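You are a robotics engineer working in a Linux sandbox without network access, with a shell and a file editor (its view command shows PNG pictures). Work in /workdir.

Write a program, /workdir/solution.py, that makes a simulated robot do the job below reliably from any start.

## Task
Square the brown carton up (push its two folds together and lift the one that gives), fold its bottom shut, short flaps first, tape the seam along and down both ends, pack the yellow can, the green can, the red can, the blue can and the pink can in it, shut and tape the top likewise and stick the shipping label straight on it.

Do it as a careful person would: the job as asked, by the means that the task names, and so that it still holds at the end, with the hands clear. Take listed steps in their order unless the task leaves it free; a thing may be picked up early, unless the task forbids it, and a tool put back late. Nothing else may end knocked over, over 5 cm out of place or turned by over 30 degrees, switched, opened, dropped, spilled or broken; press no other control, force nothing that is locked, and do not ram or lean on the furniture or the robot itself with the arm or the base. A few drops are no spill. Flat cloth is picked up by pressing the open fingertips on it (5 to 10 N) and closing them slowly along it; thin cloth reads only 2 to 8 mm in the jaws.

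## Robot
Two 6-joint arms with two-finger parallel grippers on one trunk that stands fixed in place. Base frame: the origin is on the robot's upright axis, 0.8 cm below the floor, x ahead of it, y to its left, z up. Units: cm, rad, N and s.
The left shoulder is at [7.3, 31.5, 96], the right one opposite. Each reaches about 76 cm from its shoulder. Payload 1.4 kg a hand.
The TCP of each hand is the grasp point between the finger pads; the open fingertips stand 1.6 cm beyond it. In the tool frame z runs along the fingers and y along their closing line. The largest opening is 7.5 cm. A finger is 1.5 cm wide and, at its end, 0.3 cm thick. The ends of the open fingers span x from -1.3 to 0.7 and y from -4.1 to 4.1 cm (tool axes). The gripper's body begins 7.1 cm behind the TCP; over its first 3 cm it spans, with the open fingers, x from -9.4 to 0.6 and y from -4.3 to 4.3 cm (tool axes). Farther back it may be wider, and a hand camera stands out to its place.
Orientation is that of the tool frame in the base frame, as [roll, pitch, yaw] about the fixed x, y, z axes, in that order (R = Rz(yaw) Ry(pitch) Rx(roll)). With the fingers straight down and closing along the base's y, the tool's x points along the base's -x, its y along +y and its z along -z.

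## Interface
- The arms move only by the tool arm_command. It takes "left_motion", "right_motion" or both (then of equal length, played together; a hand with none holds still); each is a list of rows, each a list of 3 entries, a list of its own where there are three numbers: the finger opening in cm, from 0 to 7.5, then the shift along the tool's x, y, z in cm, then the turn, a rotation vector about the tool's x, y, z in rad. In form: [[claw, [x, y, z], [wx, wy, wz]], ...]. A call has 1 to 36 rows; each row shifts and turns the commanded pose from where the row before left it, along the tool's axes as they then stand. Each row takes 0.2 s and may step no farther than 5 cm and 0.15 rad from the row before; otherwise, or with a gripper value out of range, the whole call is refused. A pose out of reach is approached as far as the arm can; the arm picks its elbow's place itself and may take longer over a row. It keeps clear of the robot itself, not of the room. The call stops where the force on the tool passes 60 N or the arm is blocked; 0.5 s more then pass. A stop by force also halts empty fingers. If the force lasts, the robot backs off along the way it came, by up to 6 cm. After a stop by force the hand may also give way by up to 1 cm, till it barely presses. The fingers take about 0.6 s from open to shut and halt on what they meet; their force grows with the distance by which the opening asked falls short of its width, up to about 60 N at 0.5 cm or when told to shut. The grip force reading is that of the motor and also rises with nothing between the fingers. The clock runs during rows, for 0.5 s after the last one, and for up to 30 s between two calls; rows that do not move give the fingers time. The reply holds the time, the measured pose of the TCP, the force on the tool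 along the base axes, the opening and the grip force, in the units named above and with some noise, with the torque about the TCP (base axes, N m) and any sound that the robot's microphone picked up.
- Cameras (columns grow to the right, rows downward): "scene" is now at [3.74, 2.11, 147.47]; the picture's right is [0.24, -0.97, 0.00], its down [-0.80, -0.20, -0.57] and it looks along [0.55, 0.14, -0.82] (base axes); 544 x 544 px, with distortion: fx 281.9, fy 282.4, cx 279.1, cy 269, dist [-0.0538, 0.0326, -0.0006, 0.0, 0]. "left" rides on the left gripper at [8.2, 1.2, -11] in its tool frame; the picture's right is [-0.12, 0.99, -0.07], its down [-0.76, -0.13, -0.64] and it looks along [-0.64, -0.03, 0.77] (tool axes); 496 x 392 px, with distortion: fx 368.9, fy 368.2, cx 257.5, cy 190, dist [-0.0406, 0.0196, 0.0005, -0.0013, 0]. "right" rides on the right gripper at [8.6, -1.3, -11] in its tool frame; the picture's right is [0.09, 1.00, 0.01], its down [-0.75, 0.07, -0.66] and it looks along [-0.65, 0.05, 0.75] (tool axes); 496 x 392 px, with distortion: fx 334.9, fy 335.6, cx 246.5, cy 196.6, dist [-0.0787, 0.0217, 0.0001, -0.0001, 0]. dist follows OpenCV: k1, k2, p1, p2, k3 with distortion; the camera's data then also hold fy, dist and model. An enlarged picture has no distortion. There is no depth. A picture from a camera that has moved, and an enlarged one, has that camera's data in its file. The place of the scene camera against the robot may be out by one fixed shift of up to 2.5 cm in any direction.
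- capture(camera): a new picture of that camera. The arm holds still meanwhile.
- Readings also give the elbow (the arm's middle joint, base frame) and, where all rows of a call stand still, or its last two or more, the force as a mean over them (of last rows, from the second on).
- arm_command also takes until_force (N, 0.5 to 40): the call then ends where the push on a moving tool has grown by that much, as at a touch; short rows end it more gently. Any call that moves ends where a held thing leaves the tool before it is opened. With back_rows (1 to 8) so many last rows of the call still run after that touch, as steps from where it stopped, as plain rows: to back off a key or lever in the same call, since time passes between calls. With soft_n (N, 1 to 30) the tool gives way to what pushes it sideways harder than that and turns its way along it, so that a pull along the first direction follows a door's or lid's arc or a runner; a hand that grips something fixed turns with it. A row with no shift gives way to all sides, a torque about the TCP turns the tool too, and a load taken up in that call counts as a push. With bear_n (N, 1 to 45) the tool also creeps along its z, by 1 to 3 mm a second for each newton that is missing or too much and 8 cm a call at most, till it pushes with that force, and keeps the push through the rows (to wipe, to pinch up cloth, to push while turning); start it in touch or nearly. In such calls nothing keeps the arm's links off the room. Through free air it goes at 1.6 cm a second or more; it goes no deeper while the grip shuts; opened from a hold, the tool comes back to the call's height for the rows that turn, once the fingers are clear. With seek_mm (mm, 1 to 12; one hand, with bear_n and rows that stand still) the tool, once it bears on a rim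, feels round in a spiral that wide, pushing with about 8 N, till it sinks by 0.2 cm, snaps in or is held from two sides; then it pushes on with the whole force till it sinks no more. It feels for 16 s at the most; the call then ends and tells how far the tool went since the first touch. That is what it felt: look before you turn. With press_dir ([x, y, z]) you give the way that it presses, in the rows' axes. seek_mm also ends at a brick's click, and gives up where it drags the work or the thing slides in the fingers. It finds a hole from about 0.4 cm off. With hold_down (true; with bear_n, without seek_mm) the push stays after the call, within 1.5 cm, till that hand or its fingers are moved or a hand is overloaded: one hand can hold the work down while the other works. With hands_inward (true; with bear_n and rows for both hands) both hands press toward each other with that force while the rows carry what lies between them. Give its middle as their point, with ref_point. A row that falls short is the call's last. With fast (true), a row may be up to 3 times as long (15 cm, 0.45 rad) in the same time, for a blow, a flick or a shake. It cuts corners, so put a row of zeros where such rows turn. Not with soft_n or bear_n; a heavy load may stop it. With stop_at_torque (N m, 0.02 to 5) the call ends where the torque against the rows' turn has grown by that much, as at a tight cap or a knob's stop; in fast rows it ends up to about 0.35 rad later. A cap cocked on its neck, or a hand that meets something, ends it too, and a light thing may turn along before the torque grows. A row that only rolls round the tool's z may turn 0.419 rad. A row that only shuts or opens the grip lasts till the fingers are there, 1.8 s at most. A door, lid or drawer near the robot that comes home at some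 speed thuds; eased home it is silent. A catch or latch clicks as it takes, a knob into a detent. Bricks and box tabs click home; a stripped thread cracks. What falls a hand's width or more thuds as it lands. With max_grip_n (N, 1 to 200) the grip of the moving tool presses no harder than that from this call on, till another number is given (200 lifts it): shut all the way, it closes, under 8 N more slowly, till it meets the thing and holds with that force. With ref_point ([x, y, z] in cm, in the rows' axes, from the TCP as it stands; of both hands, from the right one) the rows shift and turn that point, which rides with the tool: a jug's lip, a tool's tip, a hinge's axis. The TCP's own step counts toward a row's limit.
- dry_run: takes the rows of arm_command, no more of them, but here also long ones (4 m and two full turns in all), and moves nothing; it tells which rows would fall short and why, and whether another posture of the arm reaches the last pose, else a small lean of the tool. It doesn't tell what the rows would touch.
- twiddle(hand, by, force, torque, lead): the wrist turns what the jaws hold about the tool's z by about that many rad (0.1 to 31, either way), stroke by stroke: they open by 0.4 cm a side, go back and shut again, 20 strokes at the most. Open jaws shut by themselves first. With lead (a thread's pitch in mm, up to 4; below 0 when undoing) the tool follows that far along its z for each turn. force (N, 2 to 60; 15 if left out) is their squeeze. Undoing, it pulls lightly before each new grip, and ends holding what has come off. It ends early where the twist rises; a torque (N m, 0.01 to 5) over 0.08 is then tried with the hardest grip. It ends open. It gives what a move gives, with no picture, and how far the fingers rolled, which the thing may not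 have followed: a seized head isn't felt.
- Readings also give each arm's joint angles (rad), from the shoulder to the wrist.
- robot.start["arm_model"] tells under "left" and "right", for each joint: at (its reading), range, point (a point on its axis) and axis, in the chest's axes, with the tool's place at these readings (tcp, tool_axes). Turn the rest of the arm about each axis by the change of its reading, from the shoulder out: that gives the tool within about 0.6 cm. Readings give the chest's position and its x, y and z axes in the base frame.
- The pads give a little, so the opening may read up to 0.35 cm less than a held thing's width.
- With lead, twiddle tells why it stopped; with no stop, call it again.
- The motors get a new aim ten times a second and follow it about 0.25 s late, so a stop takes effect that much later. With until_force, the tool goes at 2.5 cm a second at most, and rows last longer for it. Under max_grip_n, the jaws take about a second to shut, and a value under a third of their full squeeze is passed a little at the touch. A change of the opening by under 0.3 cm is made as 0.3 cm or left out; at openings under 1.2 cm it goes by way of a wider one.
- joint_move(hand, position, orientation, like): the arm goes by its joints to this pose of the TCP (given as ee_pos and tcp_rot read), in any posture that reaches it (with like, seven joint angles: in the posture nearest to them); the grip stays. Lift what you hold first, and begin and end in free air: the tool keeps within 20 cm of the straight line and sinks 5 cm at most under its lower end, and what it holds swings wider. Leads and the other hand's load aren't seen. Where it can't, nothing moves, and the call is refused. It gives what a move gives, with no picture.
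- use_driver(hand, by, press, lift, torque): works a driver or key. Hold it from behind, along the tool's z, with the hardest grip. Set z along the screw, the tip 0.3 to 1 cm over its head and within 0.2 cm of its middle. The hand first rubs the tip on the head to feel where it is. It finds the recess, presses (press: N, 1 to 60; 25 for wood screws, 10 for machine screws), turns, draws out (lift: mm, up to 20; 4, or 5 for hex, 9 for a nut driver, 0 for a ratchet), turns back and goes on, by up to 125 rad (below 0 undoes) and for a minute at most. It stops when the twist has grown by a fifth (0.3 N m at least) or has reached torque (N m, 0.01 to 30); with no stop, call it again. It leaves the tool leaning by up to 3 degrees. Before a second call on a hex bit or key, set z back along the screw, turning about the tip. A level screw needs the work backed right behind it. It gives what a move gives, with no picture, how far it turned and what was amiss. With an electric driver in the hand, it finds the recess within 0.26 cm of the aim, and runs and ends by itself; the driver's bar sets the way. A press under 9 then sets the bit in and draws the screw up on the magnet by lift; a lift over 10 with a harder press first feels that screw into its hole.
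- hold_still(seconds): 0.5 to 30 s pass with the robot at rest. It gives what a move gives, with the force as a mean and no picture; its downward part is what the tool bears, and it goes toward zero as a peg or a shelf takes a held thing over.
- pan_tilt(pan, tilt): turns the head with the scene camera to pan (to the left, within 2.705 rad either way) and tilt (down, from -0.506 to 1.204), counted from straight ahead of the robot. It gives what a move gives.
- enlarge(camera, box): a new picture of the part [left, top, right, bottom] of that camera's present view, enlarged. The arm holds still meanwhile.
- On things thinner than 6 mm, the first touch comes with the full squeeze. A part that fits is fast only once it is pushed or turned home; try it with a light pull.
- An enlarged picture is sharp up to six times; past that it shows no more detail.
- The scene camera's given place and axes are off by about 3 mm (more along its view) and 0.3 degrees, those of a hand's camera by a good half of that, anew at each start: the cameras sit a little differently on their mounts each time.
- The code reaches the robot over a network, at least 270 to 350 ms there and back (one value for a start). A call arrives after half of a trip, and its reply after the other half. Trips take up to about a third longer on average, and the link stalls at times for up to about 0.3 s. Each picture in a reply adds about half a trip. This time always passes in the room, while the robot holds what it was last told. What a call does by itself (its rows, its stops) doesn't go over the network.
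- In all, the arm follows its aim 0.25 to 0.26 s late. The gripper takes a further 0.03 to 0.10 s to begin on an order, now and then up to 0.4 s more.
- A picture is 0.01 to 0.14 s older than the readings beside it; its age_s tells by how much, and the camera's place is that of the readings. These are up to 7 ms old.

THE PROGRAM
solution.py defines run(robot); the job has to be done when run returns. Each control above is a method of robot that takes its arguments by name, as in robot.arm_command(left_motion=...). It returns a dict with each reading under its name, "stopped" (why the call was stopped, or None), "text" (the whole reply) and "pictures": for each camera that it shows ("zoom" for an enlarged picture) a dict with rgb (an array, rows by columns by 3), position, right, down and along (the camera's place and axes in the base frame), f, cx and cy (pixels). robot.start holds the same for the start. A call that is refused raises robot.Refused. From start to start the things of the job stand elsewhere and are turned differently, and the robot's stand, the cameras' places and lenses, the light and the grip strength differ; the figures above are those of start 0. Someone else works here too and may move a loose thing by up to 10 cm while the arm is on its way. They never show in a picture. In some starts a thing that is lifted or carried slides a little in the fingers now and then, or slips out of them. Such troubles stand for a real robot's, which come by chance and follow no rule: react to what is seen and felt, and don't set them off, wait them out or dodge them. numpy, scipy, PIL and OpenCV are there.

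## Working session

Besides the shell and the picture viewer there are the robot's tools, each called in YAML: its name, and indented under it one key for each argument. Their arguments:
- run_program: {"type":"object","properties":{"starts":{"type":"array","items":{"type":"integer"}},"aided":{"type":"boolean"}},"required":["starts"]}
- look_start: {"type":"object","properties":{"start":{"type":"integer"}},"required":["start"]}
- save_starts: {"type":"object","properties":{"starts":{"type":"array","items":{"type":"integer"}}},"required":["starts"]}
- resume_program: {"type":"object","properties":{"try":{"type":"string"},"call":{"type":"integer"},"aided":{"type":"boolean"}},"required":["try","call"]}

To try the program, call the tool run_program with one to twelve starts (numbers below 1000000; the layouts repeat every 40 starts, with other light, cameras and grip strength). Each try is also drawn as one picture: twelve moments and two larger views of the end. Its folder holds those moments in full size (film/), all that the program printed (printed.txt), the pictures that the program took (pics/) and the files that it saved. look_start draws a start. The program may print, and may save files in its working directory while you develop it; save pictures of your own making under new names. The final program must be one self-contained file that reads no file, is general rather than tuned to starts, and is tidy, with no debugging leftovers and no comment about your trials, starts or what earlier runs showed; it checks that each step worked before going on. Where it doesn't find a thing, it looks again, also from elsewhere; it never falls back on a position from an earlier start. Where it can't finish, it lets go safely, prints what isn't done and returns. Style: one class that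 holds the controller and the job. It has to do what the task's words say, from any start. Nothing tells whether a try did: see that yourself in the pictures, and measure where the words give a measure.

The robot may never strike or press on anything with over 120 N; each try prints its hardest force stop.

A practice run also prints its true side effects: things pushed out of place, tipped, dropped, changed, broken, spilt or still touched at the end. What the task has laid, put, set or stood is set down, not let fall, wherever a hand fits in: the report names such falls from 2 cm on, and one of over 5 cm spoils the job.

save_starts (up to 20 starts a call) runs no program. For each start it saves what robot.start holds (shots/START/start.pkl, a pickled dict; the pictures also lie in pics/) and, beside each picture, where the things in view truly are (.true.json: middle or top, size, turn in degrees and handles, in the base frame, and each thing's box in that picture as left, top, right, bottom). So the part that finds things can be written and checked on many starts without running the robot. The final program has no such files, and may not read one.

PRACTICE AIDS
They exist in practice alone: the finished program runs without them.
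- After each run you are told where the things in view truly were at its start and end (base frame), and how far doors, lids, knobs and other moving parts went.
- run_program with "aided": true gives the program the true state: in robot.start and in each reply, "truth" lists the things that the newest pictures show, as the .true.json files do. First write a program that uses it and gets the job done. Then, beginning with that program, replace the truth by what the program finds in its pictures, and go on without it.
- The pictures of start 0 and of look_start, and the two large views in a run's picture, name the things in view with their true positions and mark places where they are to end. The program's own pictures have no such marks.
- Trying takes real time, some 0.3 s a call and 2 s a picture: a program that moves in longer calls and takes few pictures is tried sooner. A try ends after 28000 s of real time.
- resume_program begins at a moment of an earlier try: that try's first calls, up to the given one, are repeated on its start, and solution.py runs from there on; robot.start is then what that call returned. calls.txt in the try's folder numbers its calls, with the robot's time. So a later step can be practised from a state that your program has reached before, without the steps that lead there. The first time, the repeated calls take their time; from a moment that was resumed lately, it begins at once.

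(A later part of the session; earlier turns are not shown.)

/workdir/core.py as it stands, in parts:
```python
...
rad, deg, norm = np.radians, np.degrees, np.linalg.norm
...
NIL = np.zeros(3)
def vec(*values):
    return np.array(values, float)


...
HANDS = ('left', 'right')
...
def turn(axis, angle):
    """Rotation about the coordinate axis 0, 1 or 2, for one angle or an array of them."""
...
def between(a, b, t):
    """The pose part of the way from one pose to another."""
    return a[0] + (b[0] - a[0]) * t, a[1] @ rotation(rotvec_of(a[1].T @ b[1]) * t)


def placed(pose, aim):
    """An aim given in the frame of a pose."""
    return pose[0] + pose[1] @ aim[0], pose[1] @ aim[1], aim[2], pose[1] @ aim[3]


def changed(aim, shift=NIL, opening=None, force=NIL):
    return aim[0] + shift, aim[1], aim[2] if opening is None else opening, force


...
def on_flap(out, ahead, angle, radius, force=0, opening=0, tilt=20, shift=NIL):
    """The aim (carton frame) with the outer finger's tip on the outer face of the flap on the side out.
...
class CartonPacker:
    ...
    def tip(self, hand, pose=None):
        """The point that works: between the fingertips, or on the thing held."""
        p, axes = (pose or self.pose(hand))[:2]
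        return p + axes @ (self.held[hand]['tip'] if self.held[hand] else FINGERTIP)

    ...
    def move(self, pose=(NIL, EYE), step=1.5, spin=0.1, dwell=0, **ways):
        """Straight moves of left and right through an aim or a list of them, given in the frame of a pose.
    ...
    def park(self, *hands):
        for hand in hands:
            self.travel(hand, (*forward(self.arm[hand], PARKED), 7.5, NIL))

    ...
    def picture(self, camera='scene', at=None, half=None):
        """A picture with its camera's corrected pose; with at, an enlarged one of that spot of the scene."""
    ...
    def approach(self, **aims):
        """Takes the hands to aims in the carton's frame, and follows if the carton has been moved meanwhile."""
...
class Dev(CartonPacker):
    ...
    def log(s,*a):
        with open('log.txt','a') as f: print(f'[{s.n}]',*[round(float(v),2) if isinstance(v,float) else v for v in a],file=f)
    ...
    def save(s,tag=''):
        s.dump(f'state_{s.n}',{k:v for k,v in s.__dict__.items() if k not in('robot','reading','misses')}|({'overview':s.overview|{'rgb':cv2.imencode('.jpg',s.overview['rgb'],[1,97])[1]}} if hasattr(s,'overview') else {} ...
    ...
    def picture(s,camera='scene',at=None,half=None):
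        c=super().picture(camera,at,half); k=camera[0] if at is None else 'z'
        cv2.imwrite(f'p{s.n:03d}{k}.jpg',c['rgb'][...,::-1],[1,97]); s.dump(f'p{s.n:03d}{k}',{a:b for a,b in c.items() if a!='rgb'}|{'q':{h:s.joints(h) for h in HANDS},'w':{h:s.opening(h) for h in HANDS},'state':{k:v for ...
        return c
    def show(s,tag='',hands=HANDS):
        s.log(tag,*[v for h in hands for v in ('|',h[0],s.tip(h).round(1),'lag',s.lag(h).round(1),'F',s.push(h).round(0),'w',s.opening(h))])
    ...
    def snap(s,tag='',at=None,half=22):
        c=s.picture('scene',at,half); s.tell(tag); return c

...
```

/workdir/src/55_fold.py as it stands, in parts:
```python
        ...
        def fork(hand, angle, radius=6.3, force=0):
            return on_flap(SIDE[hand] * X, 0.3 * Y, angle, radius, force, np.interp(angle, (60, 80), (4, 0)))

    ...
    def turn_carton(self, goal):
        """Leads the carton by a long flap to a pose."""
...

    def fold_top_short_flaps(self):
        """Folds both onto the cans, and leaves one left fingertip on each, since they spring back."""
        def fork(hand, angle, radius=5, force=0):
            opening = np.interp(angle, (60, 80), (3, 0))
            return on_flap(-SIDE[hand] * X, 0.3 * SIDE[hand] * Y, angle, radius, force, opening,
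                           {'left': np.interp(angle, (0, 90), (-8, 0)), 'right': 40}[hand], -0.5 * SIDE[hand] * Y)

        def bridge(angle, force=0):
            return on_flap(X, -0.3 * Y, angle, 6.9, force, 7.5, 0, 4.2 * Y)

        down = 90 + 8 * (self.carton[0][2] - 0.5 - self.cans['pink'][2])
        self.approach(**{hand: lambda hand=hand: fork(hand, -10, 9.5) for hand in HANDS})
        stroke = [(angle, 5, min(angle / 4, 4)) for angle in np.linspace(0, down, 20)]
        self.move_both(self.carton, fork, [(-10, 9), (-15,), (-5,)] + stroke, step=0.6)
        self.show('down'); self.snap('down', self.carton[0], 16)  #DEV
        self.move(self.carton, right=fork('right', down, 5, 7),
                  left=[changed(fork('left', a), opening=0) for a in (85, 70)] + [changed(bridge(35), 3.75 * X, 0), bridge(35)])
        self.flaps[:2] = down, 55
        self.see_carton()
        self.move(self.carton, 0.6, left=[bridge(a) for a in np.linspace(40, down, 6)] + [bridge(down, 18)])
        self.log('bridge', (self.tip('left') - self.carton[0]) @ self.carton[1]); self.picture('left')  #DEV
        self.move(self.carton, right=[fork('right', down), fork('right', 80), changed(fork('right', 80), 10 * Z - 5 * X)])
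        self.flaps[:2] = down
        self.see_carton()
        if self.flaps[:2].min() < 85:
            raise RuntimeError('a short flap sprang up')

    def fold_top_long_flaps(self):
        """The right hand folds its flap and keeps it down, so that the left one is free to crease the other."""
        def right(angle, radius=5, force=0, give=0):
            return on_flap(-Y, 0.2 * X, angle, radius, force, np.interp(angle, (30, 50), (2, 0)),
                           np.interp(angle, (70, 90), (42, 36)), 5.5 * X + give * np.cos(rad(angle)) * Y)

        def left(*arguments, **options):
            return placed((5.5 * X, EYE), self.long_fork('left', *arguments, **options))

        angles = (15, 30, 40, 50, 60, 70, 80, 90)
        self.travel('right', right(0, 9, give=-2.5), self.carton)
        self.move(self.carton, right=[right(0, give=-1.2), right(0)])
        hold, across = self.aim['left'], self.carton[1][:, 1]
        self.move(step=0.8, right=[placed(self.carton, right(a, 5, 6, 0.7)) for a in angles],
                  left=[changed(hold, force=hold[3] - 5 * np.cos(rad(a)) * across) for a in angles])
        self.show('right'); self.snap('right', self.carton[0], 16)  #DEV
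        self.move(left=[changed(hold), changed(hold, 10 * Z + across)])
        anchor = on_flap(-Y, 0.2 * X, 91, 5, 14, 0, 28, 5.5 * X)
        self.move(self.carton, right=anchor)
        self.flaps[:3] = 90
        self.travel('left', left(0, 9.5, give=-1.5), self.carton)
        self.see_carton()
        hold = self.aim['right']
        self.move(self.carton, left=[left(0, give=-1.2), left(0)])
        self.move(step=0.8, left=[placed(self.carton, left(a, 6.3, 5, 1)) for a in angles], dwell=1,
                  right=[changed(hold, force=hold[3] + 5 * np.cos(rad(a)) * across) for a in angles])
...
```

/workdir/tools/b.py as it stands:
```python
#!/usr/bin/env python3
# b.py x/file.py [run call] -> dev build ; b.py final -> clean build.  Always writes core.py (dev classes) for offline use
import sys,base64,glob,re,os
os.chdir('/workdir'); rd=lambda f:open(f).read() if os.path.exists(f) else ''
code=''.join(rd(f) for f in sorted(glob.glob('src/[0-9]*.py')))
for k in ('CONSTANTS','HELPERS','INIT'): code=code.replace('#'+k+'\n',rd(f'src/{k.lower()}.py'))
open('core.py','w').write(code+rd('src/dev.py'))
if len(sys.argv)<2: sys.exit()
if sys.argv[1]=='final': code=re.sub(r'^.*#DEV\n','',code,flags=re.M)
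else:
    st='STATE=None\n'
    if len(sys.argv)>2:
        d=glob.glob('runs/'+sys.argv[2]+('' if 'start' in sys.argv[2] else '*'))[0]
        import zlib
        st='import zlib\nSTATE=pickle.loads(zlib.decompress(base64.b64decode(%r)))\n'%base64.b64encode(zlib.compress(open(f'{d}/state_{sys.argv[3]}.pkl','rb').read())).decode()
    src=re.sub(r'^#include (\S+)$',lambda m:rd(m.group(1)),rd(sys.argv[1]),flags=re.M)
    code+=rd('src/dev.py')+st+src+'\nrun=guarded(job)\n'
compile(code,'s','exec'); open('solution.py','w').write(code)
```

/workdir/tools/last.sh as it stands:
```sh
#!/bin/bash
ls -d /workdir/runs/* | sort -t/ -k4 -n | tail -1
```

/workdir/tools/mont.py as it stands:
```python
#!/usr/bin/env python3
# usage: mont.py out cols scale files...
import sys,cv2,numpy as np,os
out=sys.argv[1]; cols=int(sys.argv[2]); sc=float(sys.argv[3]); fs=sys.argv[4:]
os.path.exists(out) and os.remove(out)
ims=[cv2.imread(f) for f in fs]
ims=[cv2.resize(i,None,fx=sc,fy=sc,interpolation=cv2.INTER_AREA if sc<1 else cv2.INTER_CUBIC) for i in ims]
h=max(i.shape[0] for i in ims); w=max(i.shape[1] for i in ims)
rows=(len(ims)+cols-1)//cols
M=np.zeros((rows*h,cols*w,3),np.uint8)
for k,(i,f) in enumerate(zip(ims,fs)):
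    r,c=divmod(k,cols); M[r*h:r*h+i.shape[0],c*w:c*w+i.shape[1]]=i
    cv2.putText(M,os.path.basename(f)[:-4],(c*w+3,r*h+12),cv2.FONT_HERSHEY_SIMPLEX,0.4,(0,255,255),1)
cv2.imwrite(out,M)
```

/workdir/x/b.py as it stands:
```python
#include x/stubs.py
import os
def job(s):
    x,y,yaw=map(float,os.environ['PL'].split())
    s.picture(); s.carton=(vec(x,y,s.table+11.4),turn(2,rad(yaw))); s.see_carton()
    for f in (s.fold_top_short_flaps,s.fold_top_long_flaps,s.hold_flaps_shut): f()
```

```bash
cd /workdir && cat > x/a.py <<'E'
#include x/stubs.py
def job(s):
    s.picture(); s.turn_carton((s.bench+vec(-2,4,11.4),turn(2,rad(0)))); s.save()
    for f in (s.fold_top_short_flaps,s.fold_top_long_flaps,s.hold_flaps_shut,lambda:s.move(right=[changed(s.aim['right']),changed(s.aim['right'],4*Z-6*Y)])):
        f(); s.save(f.__name__)
    s.flaps[:]=90; s.see_carton()
E
python3 - <<'E'
import re
f='/workdir/src/55_fold.py'; t=open(f).read()
t=t.replace("changed(fork('right', 80), 10 * Z - 5 * X)])","changed(fork('right', 80), vec(-3, -3, 9))])")
t=t.replace("np.interp(angle, (70, 90), (42, 36)), 5.5 * X + give","np.interp(angle, (70, 90), (42, 38)), 6.5 * X + give")
t=t.replace("anchor = on_flap(-Y, 0.2 * X, 91, 5, 14, 0, 28, 5.5 * X)","anchor = on_flap(-Y, 0.2 * X, 91, 5, 14, 0, 28, 6.5 * X)")
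open(f,'w').write(t)
E
python3 tools/b.py x/a.py 078 326 && python3 tools/fake.py 078
```

```text
346 ['fold_top_short_flaps:1035', 'move:381', 'play:355'] gap,body,margins [-0.48  5.45  0.84  0.91] pair [20. 17.] rows [4 0 0 0] 12
350 ['fold_top_long_flaps:1054', 'move:381', 'play:355'] gap,body,margins [ 0.63 16.04  0.84  0.91] pair [16. 11.] rows [ 4 16 16  2] 17
364 ['<lambda>:1256', 'move:381', 'play:355'] gap,body,margins [-1.31  4.04  0.79  0.87] pair [1. 9.] rows [4 0 0 9] 10
[365] CHECKPOINT end t 752.75
```

```bash
cd /workdir && python3 - <<'E'
f='/workdir/src/55_fold.py'; t=open(f).read()
t=t.replace("right=[fork('right', down), fork('right', 80), changed(fork('right', 80), vec(-3, -3, 9))])","right=[changed(fork('right', down), way) for way in (NIL, vec(-4, -1, 1.5), vec(-7, -2, 10))])")
open(f,'w').write(t)
E
sed -i 's/4\*Z-6\*Y/vec(4,-5,1.5)/' x/a.py
python3 tools/b.py x/a.py 078 326 && python3 tools/fake.py 078
```

```text
350 ['fold_top_long_flaps:1054', 'move:381', 'play:355'] gap,body,margins [ 0.63 16.04  0.84  0.91] pair [16. 11.] rows [ 4 16 16  2] 17
364 ['<lambda>:1256', 'move:381', 'play:355'] gap,body,margins [-1.31  4.04  0.79  0.68] pair [1. 9.] rows [4 0 0 9] 10
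[365] CHECKPOINT end t 754.75
```

```bash
cd /workdir && sed -i "s/right=\[changed(s.aim\['right'\]),changed(s.aim\['right'\],vec(4,-5,1.5))\])/right=[changed(s.aim['right']),changed(s.aim['right'],vec(4,-5,1.5))],left=changed(s.aim['left'],force=-12*Z))/" x/a.py
python3 tools/b.py x/a.py 078 326 && python3 tools/fake.py 078
```

```text
350 ['fold_top_long_flaps:1054', 'move:381', 'play:355'] gap,body,margins [ 0.63 16.04  0.84  0.91] pair [16. 11.] rows [ 4 16 16  2] 17
[365] CHECKPOINT end t 754.75
```

resume_program:
  try: "078_start18"
  call: 326
  aided: true

```text
start 18: the program ran to its end; ended at 720 s after 21 calls; force stops 0; side effects: order box left top is still touched; order stout is still touched; picture: runs/079_start18/film.png
truly, at the start (base frame, cm): brown carton middle [42.5, 0.7, 73.6], turned -96.0 degrees; yellow can middle [58.5, 15.8, 77.7], turned 12.0 degrees; brown carton inside top [37.6, 1.2, 81.3], turned -96.0 degrees; green can middle [29.7, 30.5, 77.7], turned 168.0 degrees; red can middle [50.8, 28.5, 77.7], turned -164.0 degrees; blue can middle [43.2, 36.8, 77.7], turned 90.0 degrees; pink can middle [58.2, 24.2, 77.7], turned -165.0 degrees; shipping label middle [49.8, -45.8, 80.9], turned -96.0 degrees; red tape gun middle [33.6, -42.0, 76.3], turned -100.0 degrees; label feeder middle [52.3, -46.0, 77.2], turned -96.0 degrees; brown carton right bottom flap middle [31.7, -16.3, 73.9], turned to -0.0 degrees (shut 90.0, open 0.0); brown carton right wall middle [40.7, -17.2, 73.9], turned to 2.0 degrees (shut 90.0, open 0.0); brown carton back bottom flap middle [31.6, -13.2, 74.5], turned to 0.0 degrees (shut 90.0, open 0.0); brown carton back wall middle [41.0, -14.2, 74.5], turned to 178.0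 degrees (shut 90.0, open 0.0); brown carton right top flap middle [49.6, -18.1, 73.9], turned to -0.0 degrees (shut 90.0, open 0.0); brown carton back top flap middle [50.3, -15.2, 74.5], turned to 0.0 degrees (shut 90.0, open 0.0)
truly, at the end (base frame, cm): brown carton middle [37.6, -1.7, 79.2], turned -177.0 degrees; yellow can middle [43.7, 3.9, 78.4], turned 81.0 degrees; green can middle [37.7, 3.5, 78.0], turned 103.0 degrees; blue can middle [41.2, 10.5, 78.4], turned 82.0 degrees; pink can middle [33.1, 9.2, 78.4], turned -31.0 degrees; shipping label middle [49.8, -45.8, 80.9], turned -96.0 degrees; brown carton left top flap middle [46.5, 6.5, 88.0], turned to 15.2 degrees (shut 90.0, open 0.0); brown carton left wall middle [47.5, 6.6, 79.2], turned to 87.4 degrees (shut 90.0, open 0.0); brown carton back top flap middle [36.0, 13.6, 88.5], turned to 0.4 degrees (shut 90.0, open 0.0); brown carton back wall middle [36.0, 13.6, 79.2], turned to 92.6 degrees (shut 90.0, open 0.0); brown carton right top flap middle [29.4, 5.7, 86.2], turned to 60.0 degrees (shut 90.0, open 0.0); brown carton left bottom flap middle [43.7, 6.2, 74.0], turned to 89.8 degrees (shut 90.0, open 0.0); brown carton front top flap middle [37.6, -1.7, 88.6], turned to -0.7 degrees (shut 90.0, open 0.0); brown carton back bottom flap middle [36.3, 9.8, 73.6], turned to 90.1 degrees (shut 90.0, open 0.0); brown carton front bottom flap middle [37.3, 2.1, 73.6], turned to 90.1 degrees (shut 90.0, open 0.0); brown carton right wall middle [26.1, 5.4, 79.2], turned to 87.4 degrees (shut 90.0, open 0.0)
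truly, parts that move: brown carton right bottom flap turns from 90 (shut) to 0 (open) degrees: -0 at the start, -0 to 90 on the way, 89.9 at the end; brown carton right wall turns from 90 (shut) to 0 (open) degrees: 2 at the start, 2 to 87.4 on the way, 87.4 at the end; brown carton back bottom flap turns from 90 (shut) to 0 (open) degrees: 0 at the start, 0 to 90.3 on the way, 90.1 at the end; brown carton back wall turns from 90 (shut) to 0 (open) degrees: 178 at the start, 92.6 to 178 on the way, 92.6 at the end; brown carton right top flap turns from 90 (shut) to 0 (open) degrees: -0 at the start, -0 to 101.5 on the way, 60 at the end; brown carton back top flap turns from 90 (shut) to 0 (open) degrees: 0 at the start, 0 to 1.2 on the way, 0.4 at the end; brown carton front top flap turns from 90 (shut) to 0 (open) degrees: -0.7 at the start, -0.7 to -0.7 on the way, -0.7 at the end; brown carton left top flap turns from 90 (shut) to 0 (open) degrees: -1.1 at the start, -1.1 to 15.2 on the way, 15.2 at the end
```

```bash
cd /workdir && cat $(tools/last.sh)/log.txt | grep -v TRUE; ls $(tools/last.sh)/*.jpg
```

```text
[330]    carton [38.02  8.63 84.8 ] -18 87.4 [ 1.1 -1.1 -0.7 -0. ] ('y', [6.2, -2.5], 0) ('g', [0.2, -2.7], 0) ('r', [-6.2, -2.6], 0) ('b', [4.3, 4.2], 0) ('p', [-3.7, 3.4], 0)
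[336]    carton [38.69  3.9  84.8 ] -1 87.4 [ 1.1 -1.1 -0.7  1.2] ('y', [6.2, -2.6], 0) ('g', [0.3, -2.6], 0) ('r', [-6.1, -2.6], 0) ('b', [4.2, 4.2], 0) ('p', [-3.7, 3.4], 0)
[336] CHECKPOINT  t 686.5
[339]    carton [38.69  3.9  84.8 ] -1 87.4 [ 1.1 -1.1 -0.7  1.2] ('y', [6.2, -2.6], 0) ('g', [0.3, -2.6], 0) ('r', [-6.1, -2.6], 0) ('b', [4.2, 4.2], 0) ('p', [-3.7, 3.4], 0)
[340] down | l [47.7  3.8 88.3] lag [ 3.3 -0.5  4.5] F [  1.  -3. -16.] w 0.29 | r [32.7  3.6 83.6] lag [-0.3  0.1 -0.1] F [ 1.  0. -5.] w 0.0
[343]    carton [37.12  5.69 84.8 ] 1 87.4 [101.4  12.8  -0.7   0.4] ('y', [6.8, -2.4], 0) ('g', [0.7, -2.5], 0) ('r', [-5.7, -2.5], 0) ('b', [4.8, 4.3], 0) ('p', [-3.3, 3.5], 3)
[344] bridge [ 5.78  3.47 -1.2 ]
[347]    carton [36.86  5.86 84.8 ] 3 87.4 [60.  15.2 -0.7  0.4] ('y', [6.7, -2.3], 0) ('g', [0.7, -2.4], 0) ('r', [-5.7, -2.6], 0) ('b', [4.6, 4.4], 0) ('p', [-3.6, 3.5], 0)
[347] FAILED f(); s.save(f.__name__) | raise RuntimeError('a short flap sprang up') | RuntimeError: a short flap sprang up
[347] CHECKPOINT end t 719.7
/workdir/runs/079_start18/p327s.jpg
/workdir/runs/079_start18/p330z.jpg
/workdir/runs/079_start18/p336z.jpg
/workdir/runs/079_start18/p339z.jpg
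/workdir/runs/079_start18/p341z.jpg
/workdir/runs/079_start18/p343z.jpg
/workdir/runs/079_start18/p345l.jpg
/workdir/runs/079_start18/p347z.jpg
```

```bash
cd /workdir && rm -f /tmp/m.jpg; d=runs/079_start18; python3 tools/mont.py /tmp/m.jpg 2 1 $d/p339z.jpg $d/p341z.jpg $d/p343z.jpg $d/p347z.jpg
```

```text
(no output)
```

View /tmp/m.jpg

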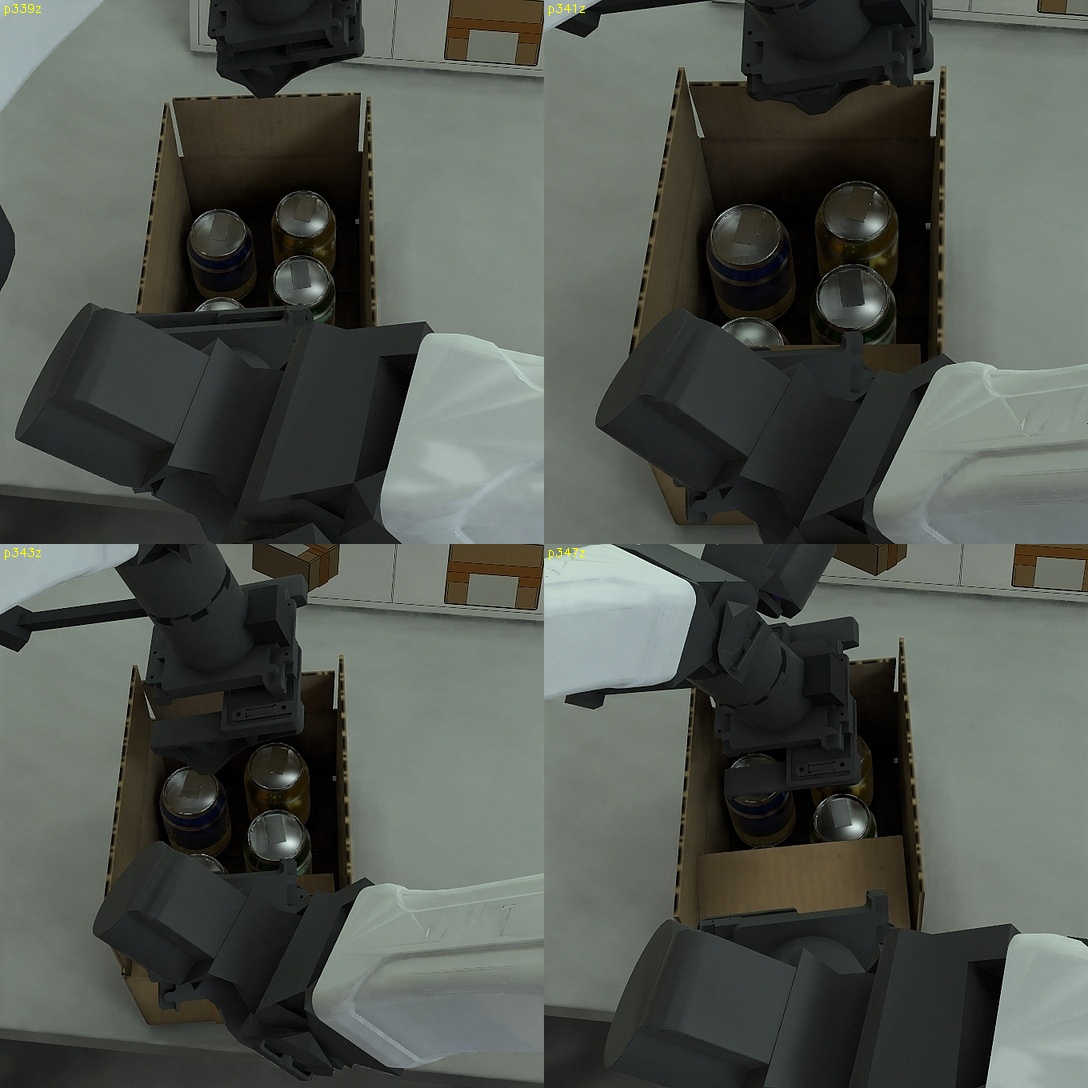

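```bash
cd /workdir && python3 - <<'E'
f='/workdir/src/55_fold.py'; t=open(f).read()
a=t.index("    def fold_top_short_flaps"); b=t.index("    def fold_top_long_flaps")
t=t[:a]+'''    def fold_top_short_flaps(self):
        """Folds one after the other onto the cans, and leaves one left fingertip on each, since they spring back."""
        def near(angle, radius=5, force=0, give=0):
            return on_flap(-X, 0.3 * Y, angle, radius, force, np.interp(angle, (60, 80), (3, 0)), 40,
                           vec(give * np.cos(rad(angle)), -0.5, 0))

        def far(angle, radius=6.2, force=0, give=0):
            return on_flap(X, -0.3 * Y, angle, radius, force, 4, np.interp(angle, (0, 60), (-3, 8)),
                           vec(-give * np.cos(rad(angle)), 0.5, 0))

        def bridge(angle, force=0):
            return on_flap(X, -0.3 * Y, angle, 6.9, force, 7.5, 0, 4.2 * Y)

        down = 90 + 8 * (self.carton[0][2] - 0.5 - self.cans['pink'][2])
        stroke = [(a, np.interp(a, (35, 60), (6, 4))) for a in (10, 20, 30, 45, 60, 75, 90, down)]
        self.approach(left=lambda: far(0, 9.5, give=-2), right=lambda: near(0, 9.5, give=-2))
        self.move(self.carton, right=[near(0, give=-1.3), near(0)], left=[far(0, 3, give=-1.3), far(0, 3)])
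        self.move(self.carton, 0.6, right=[near(a, 5, f, 0.5) for a, f in stroke] + [near(down, 5, 15)],
                  left=[far(0, 3, f * max(np.cos(rad(a)), 0)) for a, f in stroke])
        self.show('near')  #DEV
        self.move(self.carton, left=[far(0, 3, give=-1.3), far(0, give=-1.5)])
        self.flaps[0] = down
        self.see_carton()
        hold, along = self.aim['right'], self.carton[1][:, 0]
        self.move(self.carton, left=far(0))
        self.move(step=0.6, left=[placed(self.carton, far(a, 6.2, f, 1)) for a, f in stroke],
                  right=[changed(hold, force=hold[3] + f * max(np.cos(rad(a)), 0) * along) for a, f in stroke])
        self.show('far'); self.snap('down', self.carton[0], 16)  #DEV
        self.move(self.carton, left=[far(a) for a in (80, 65, 50, 35)] + [bridge(35)])
        self.flaps[1] = 55
        self.see_carton()
        self.move(self.carton, 0.6, left=[bridge(a) for a in np.linspace(40, down, 6)] + [bridge(down, 18)])
        self.log('bridge', (self.tip('left') - self.carton[0]) @ self.carton[1]); self.picture('left')  #DEV
        self.move(self.carton, right=[changed(near(down), way) for way in (NIL, vec(-4, -1, 2), vec(-7, -2, 10))])
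        self.flaps[:2] = down
        self.see_carton()
        if self.flaps[:2].min() < 85:
            raise RuntimeError('a short flap sprang up')

'''+t[b:]
open(f,'w').write(t)
E
sed -i 's/s.picture(); s.turn_carton.*$/s.picture()/' x/a.py
python3 tools/b.py x/a.py 079 336 && python3 tools/fake.py 079
```

```text
[337] FAILED RuntimeError: the left arm does not reach
[337] CHECKPOINT end t 686.5
```

```bash
cd /workdir && sed -i 's/force, 4, np.interp(angle, (0, 60), (-3, 8)),/force, 4, min(angle \/ 5, 12) - radius,/' src/55_fold.py
python3 tools/b.py x/a.py 079 336 && python3 tools/fake.py 079
```

```text
356 ['fold_top_long_flaps:1066', 'move:381', 'play:355'] gap,body,margins [ 0.65 15.66  0.84  0.92] pair [16. 11.] rows [ 4 16 16  2] 17
[371] CHECKPOINT end t 765.8
```

resume_program:
  try: "079_start18"
  call: 336
  aided: true

```text
start 18: the program ran to its end; ended at 776 s after 35 calls; force stops 0; side effects: order box back top is still touched; order box front top is still touched; picture: runs/080_start18/film.png
truly, at the start (base frame, cm): brown carton middle [42.5, 0.7, 73.6], turned -96.0 degrees; yellow can middle [58.5, 15.8, 77.7], turned 12.0 degrees; brown carton inside top [37.6, 1.2, 81.3], turned -96.0 degrees; green can middle [29.7, 30.5, 77.7], turned 168.0 degrees; red can middle [50.8, 28.5, 77.7], turned -164.0 degrees; blue can middle [43.2, 36.8, 77.7], turned 90.0 degrees; pink can middle [58.2, 24.2, 77.7], turned -165.0 degrees; shipping label middle [49.8, -45.8, 80.9], turned -96.0 degrees; red tape gun middle [33.6, -42.0, 76.3], turned -100.0 degrees; label feeder middle [52.3, -46.0, 77.2], turned -96.0 degrees; brown carton right bottom flap middle [31.7, -16.3, 73.9], turned to -0.0 degrees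 (shut 90.0, open 0.0); brown carton right wall middle [40.7, -17.2, 73.9], turned to 2.0 degrees (shut 90.0, open 0.0); brown carton back bottom flap middle [31.6, -13.2, 74.5], turned to 0.0 degrees (shut 90.0, open 0.0); brown carton back wall middle [41.0, -14.2, 74.5], turned to 178.0 degrees (shut 90.0, open 0.0); brown carton right top flap middle [49.6, -18.1, 73.9], turned to -0.0 degrees (shut 90.0, open 0.0); brown carton back top flap middle [50.3, -15.2, 74.5], turned to 0.0 degrees (shut 90.0, open 0.0)
truly, at the end (base frame, cm): brown carton middle [40.0, -4.5, 79.2], turned 179.0 degrees; brown carton right top flap middle [32.9, 3.4, 84.3], turned to 90.0 degrees (shut 90.0, open 0.0); brown carton front top flap middle [40.0, -0.7, 84.7], turned to 90.3 degrees (shut 90.0, open 0.0); brown carton back top flap middle [39.5, 7.0, 84.7], turned to 90.3 degrees (shut 90.0, open 0.0); brown carton right wall middle [29.1, 3.3, 79.2], turned to 87.4 degrees (shut 90.0, open 0.0); brown carton left top flap middle [46.6, 2.9, 84.3], turned to 90.0 degrees (shut 90.0, open 0.0); brown carton left wall middle [50.4, 3.0, 79.2], turned to 87.4 degrees (shut 90.0, open 0.0); brown carton back wall middle [39.5, 10.8, 79.2], turned to 92.6 degrees (shut 90.0, open 0.0); leaflet middle [77.6, -8.5, 86.7], turned -96.0 degrees; red tape gun middle [33.7, -42.2, 76.3], turned -101.0 degrees
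truly, parts that move: brown carton right bottom flap turns from 90 (shut) to 0 (open) degrees: -0 at the start, -0 to -0 on the way, -0 at the end; brown carton right wall turns from 90 (shut) to 0 (open) degrees: 2 at the start, 2 to 87.4 on the way, 87.4 at the end; brown carton back bottom flap turns from 90 (shut) to 0 (open) degrees: 0 at the start, 0 to 90.2 on the way, 90 at the end; brown carton back wall turns from 90 (shut) to 0 (open) degrees: 178 at the start, 92.6 to 178 on the way, 92.6 at the end; brown carton right top flap turns from 90 (shut) to 0 (open) degrees: -0 at the start, -0 to 101.7 on the way, 90 at the end; brown carton back top flap turns from 90 (shut) to 0 (open) degrees: 0 at the start, 0 to 90.3 on the way, 90.3 at the end; brown carton front top flap turns from 90 (shut) to 0 (open) degrees: -0.7 at the start, -0.7 to 90.3 on the way, 90.3 at the end; brown carton left top flap turns from 90 (shut) to 0 (open) degrees: -1.1 at the start, -1.1 to 101.8 on the way, 90 at the end
```

```bash
cd /workdir && cat $(tools/last.sh)/log.txt | grep -v TRUE | sed "s/('y'.*//"; ls $(tools/last.sh) | grep jpg | tr '\n' ' '
```

```text
[340]    carton [38.69  3.9  84.8 ] -1 87.4 [ 1.1 -1.1 -0.7  1.2] 
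[342] near | l [47.4  4.5 87.1] lag [-0.1  0.2 -0.3] F [-1. -0.  2.] w 3.96 | r [32.5  3.4 83.3] lag [-0.5 -0.1 -0.4] F [ -1.   0. -15.] w 0.0
[344]    carton [39.12  3.59 84.8 ] 1 87.4 [101.6   1.4  -0.7   0.4] 
[346] far | l [41.5  4.1 83.7] lag [-0.3 -0.   0. ] F [ 1. -0. -5.] w 3.93 | r [32.6  3.4 83.3] lag [-0.4 -0.1 -0.4] F [ -1.   0. -15.] w 0.0
[349]    carton [39.12  3.59 84.8 ] 1 87.4 [101.7  53.8  -0.7   0.4] 
[350] bridge [ 0.22  4.63 -1.66]
[353]    carton [39.62  3.59 84.8 ] 1 87.4 [ 99.5 101.8  -0.7   0.4] 
[353] CHECKPOINT fold_top_short_flaps t 729.2
[356] right | l [40.1  8.2 83. ] lag [ 1.   0.4 -0.4] F [  1.  -1. -15.] w 7.4 | r [46.6  2.2 85.7] lag [0.4 1.1 0.7] F [-0. -2. -6.] w 0.0
[361]    carton [39.79  3.1  84.8 ] -1 87.4 [90.  90.  90.3  0.4] 
[363] left | l [45.1  4.8 85. ] lag [-0.2  0.5 -0. ] F [ 1. -2. -6.] w 0.0 | r [46.1  1.4 84.8] lag [-0.   0.3 -0.1] F [  1.   0. -15.] w 0.0
[366]    carton [39.69  3.1  84.8 ] -1 87.4 [90.  90.  90.3 48.7] 
[366] CHECKPOINT fold_top_long_flaps t 763.1
[368]    carton [39.69  3.1  84.8 ] -1 87.4 [90.  90.  90.3 48.7] 
[369] CHECKPOINT hold_flaps_shut t 772.2
[370] CHECKPOINT <lambda> t 775.1
[371]    carton [39.79  3.1  84.8 ] -1 87.4 [90.  90.  90.3 90.3] 
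[371] CHECKPOINT end t 775.1
p337s.jpg p340z.jpg p344z.jpg p347z.jpg p349z.jpg p351l.jpg p353z.jpg p357z.jpg p361z.jpg p364z.jpg p366z.jpg p368z.jpg p371z.jpg 
```

```bash
cd /workdir; rm -f /tmp/m.jpg; d=runs/080_start18; python3 tools/mont.py /tmp/m.jpg 3 0.8 $d/p351l.jpg $d/p353z.jpg $d/p357z.jpg $d/p361z.jpg $d/p368z.jpg $d/p371z.jpg; ls $d/film | tail -4
```

```text
08_763s.png
09_763s.png
10_776s.png
11_776s.png
```

View /tmp/m.jpg

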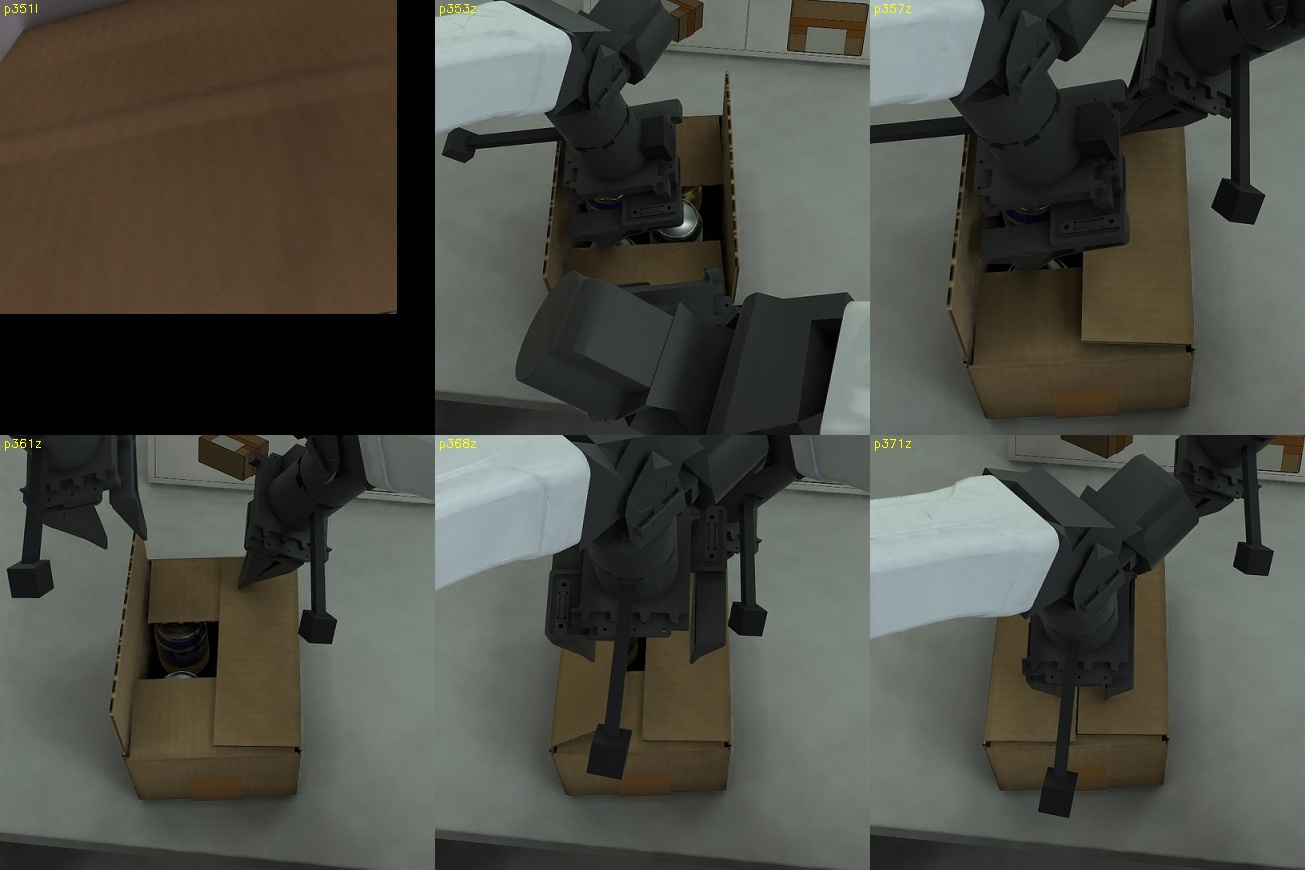

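```bash
cd /workdir && cat >> src/55_fold.py <<'E'

    def slide_shut_carton(self, goal):
        """Both hands lead the carton to a pose as they press on its top; then the right one lets go."""
        p, axes = self.carton
        holds = {hand: placed((-p @ axes, axes.T), changed(self.aim[hand], force=-12 * Z)) for hand in HANDS}
        self.move(**{hand: [placed(between(self.carton, goal, t), holds[hand]) for t in (0, 0.5, 1)] for hand in HANDS},
                  step=0.8)
        self.move(goal, right=[changed(holds['right']), changed(holds['right'], vec(4, -6, 3))])
        self.move(goal, left=changed(holds['left'], force=-24 * Z))
        self.carton = goal
E
cat > x/a.py <<'E'
#include x/stubs.py
def job(s):
    s.picture()
    for f in (lambda:s.slide_shut_carton((s.bench+vec(-1,0,11.4),turn(2,rad(-16)))),s.take_gun,s.tape_seam,s.put_gun_back):
        f(); s.save(f.__name__)
    s.park('left','right'); s.see_carton(); s.picture(at=s.label[0],half=12); s.picture(at=s.obstacles['leaflet'][0],half=24)
E
python3 tools/b.py x/a.py 080 369 && python3 tools/fake.py 080
```

```text
[375] FAILED KeyError: 'red tape gun'
[375] CHECKPOINT end t 783.6
```

```bash
cd /workdir && python3 tools/fake.py 078
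```

```text
399 ['tape_seam:1176', 'move:381', 'play:355'] gap,body,margins [0.68 5.44 0.75 0.66] pair [ 1. 13.] rows [10  0 11  0] 12
415 ['tape_seam:1181', 'roll:1142', 'move:381', 'play:355'] gap,body,margins [12.46  0.48  0.95  0.66] pair [ 0. 17.] rows [0 1 0 0] 2
416 ['tape_seam:1181', 'roll:1142', 'move:381', 'play:355'] gap,body,margins [12.54 -0.03  0.95  0.67] pair [ 0. 17.] rows [0 1 0 0] 2
417 ['tape_seam:1184', 'roll:1142', 'move:381', 'play:355'] gap,body,margins [13.07 -0.76  0.84  0.59] pair [ 0. 17.] rows [0 5 7 7] 8
418 ['tape_seam:1185', 'roll:1142', 'move:381', 'play:355'] gap,body,margins [12.07 -0.31  0.83  0.46] pair [ 9. 11.] rows [11 11 11 11] 12
419 ['tape_seam:1186', 'cut_tape:1190', 'roll:1142', 'move:381', 'play:355'] gap,body,margins [11.84  0.6   0.82  0.47] pair [ 4. 17.] rows [13  0  5  0] 15
[434] CHECKPOINT end t 894.35
```

resume_program:
  try: "080_start18"
  call: 369
  aided: true

```text
start 18: the program ran to its end; ended at 880 s after 48 calls; force stops 0; side effects: none; picture: runs/081_start18/film.png
truly, at the start (base frame, cm): brown carton middle [42.5, 0.7, 73.6], turned -96.0 degrees; yellow can middle [58.5, 15.8, 77.7], turned 12.0 degrees; brown carton inside top [37.6, 1.2, 81.3], turned -96.0 degrees; green can middle [29.7, 30.5, 77.7], turned 168.0 degrees; red can middle [50.8, 28.5, 77.7], turned -164.0 degrees; blue can middle [43.2, 36.8, 77.7], turned 90.0 degrees; pink can middle [58.2, 24.2, 77.7], turned -165.0 degrees; shipping label middle [49.8, -45.8, 80.9], turned -96.0 degrees; red tape gun middle [33.6, -42.0, 76.3], turned -100.0 degrees; label feeder middle [52.3, -46.0, 77.2], turned -96.0 degrees; brown carton right bottom flap middle [31.7, -16.3, 73.9], turned to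 -0.0 degrees (shut 90.0, open 0.0); brown carton right wall middle [40.7, -17.2, 73.9], turned to 2.0 degrees (shut 90.0, open 0.0); brown carton back bottom flap middle [31.6, -13.2, 74.5], turned to 0.0 degrees (shut 90.0, open 0.0); brown carton back wall middle [41.0, -14.2, 74.5], turned to 178.0 degrees (shut 90.0, open 0.0); brown carton right top flap middle [49.6, -18.1, 73.9], turned to -0.0 degrees (shut 90.0, open 0.0); brown carton back top flap middle [50.3, -15.2, 74.5], turned to 0.0 degrees (shut 90.0, open 0.0)
truly, at the end (base frame, cm): brown carton middle [38.3, -7.2, 79.2], turned 165.0 degrees; yellow can middle [45.2, -3.9, 78.4], turned 60.0 degrees; green can middle [39.5, -2.3, 78.0], turned 84.0 degrees; red can middle [33.3, -0.7, 78.4], turned 63.0 degrees; blue can middle [45.2, 3.2, 78.4], turned 65.0 degrees; pink can middle [37.2, 4.5, 78.4], turned -50.0 degrees; shipping label middle [49.8, -45.8, 80.9], turned -96.0 degrees; red tape gun middle [34.0, -42.5, 76.3], turned -102.0 degrees; label feeder middle [52.3, -46.0, 77.2], turned -96.0 degrees
truly, parts that move: brown carton right bottom flap turns from 90 (shut) to 0 (open) degrees: -0 at the start, -0 to 89.7 on the way, 89.7 at the end; brown carton right wall turns from 90 (shut) to 0 (open) degrees: 2 at the start, 2 to 87.5 on the way, 87.5 at the end; brown carton back bottom flap turns from 90 (shut) to 0 (open) degrees: 0 at the start, 0 to 90.2 on the way, 90 at the end; brown carton back wall turns from 90 (shut) to 0 (open) degrees: 178 at the start, 92.5 to 178 on the way, 92.5 at the end; brown carton right top flap turns from 90 (shut) to 0 (open) degrees: -0 at the start, -0 to 101.7 on the way, 90 at the end; brown carton back top flap turns from 90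 (shut) to 0 (open) degrees: 0 at the start, 0 to 90.3 on the way, 90.3 at the end; brown carton front top flap turns from 90 (shut) to 0 (open) degrees: -0.7 at the start, -0.7 to 90.3 on the way, 90.3 at the end; brown carton left top flap turns from 90 (shut) to 0 (open) degrees: -1.1 at the start, -1.1 to 101.8 on the way, 90 at the end
```

```bash
cd /workdir && cat $(tools/last.sh)/log.txt | grep -v TRUE | sed "s/('y'.*//"; ls $(tools/last.sh) | grep jpg | tr '\n' ' '
```

```text
[373] CHECKPOINT <lambda> t 780.1
[378] CHECKPOINT take_gun t 791.0
[379]    carton [39.93  0.22 84.8 ] -15 87.4 [90.  90.  90.3 90.3] 
[383] roll [11.5 -6.   8.  -6. ] at [10.7   0.06 -5.81] F [-5.  1. -2.] lean 7 rips 1
[384] roll [10.7 -1.  14.  -3.   1. ] at [10.47  0.81  0.25] F [-2.  0. -0.] lean 14 rips 2
[385] roll [10.47 -0.5  14.   -2.7   0.5 ] at [10.37  0.79  0.49] F [-2.  0. -1.] lean 14 rips 0
[386] roll [10.47 -0.1  14.   -2.7   0.5 ] at [10.    0.81  0.81] F [-2.  0. -1.] lean 14 rips 0
[387] roll [10.47  0.3  14.   -2.7   0.5 ] at [8.33 0.62 0.95] F [-1.  1. -2.] lean 11 rips 0
[388] roll [ 7.83  0.95 14.   -0.5  -5.  ] at [ 6.64 -0.19  0.79] F [ 1.  2. -7.] lean 12 rips 1
[389] roll [ 4.47  0.79  5.   -1.   -6.  ] at [ 4.03 -0.4   0.76] F [-1.  2. -7.] lean 4 rips 1
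[394] roll [-8.7   0.76 43.   -1.   -3.  ] at [-9.4   0.49  0.89] F [-1. -1. -1.] lean 42 rips 6
[395] roll [-9.5   0.89 45.   -0.5  -2.7 ] at [-9.78  0.23  0.94] F [-2. -1. -1.] lean 44 rips 0
[396] roll [-10.     0.89  45.    -0.5   -2.7 ] at [-10.18   0.08   0.92] F [-1. -0. -2.] lean 45 rips 0
[397] roll [-10.5    0.89  45.    -0.5   -2.7 ] at [-10.59   0.1    0.95] F [-2. -2. -0.] lean 45 rips 0
[398] roll [-11.     0.89  45.    -0.5   -2.7 ] at [-11.14   0.03   0.94] F [-1. -0. -2.] lean 45 rips 0
[399] roll [-11.5    0.89  45.    -0.5   -2.7 ] at [-12.58  -0.4   -0.53] F [-0. -1.  0.] lean 43 rips 0
[400] roll [-12.58  -0.81  47.     4.    -1.  ] at [-12.05  -1.16  -1.13] F [3. 0. 2.] lean 48 rips 0
[401] TEXT heard: rip, rip, snap, rip
[401] roll [-12.05  -5.31  47.     4.5   -1.5 ] at [-12.04  -0.75  -5.94] F [ 3. -1.  2.] lean 47 rips 3
[402] TEXT heard: snap
[402] roll [-12.54  -6.24  28.     5.  ] at [-12.65   0.75  -5.27] F [ 6.  2. -2.] lean 29 rips 0
[403] roll [-15.54   7.    30.  ] at [-15.52   0.21   7.16] F [-1. -1.  1.] lean 30 rips 0
[405] CHECKPOINT tape_seam t 855.7
[412] CHECKPOINT put_gun_back t 869.4
[415]    carton [39.93  0.22 84.8 ] -15 87.4 [90.  90.  90.3 90.3] 
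[417] CHECKPOINT end t 877.9
p370s.jpg p375r.jpg p379z.jpg p381r.jpg p392z.jpg p404z.jpg p412r.jpg p415z.jpg p416z.jpg p417z.jpg 
```

```bash
cd /workdir; rm -f /tmp/m.jpg; d=runs/081_start18; python3 - <<'E'
import cv2,numpy as np
d='/workdir/runs/081_start18/'
f=cv2.imread(d+'film.png'); print(f.shape)
h=f.shape[0]
a=[cv2.imread(d+n) for n in ('p415z.jpg','p416z.jpg','p417z.jpg')]
top=np.hstack(a); b=f[int(h*0.6):]; b=cv2.resize(b,(top.shape[1],int(b.shape[0]*top.shape[1]/b.shape[1])))
cv2.imwrite('/tmp/m.jpg',np.vstack([top,b]))
E
```

```text
(1000, 1280, 3)
```

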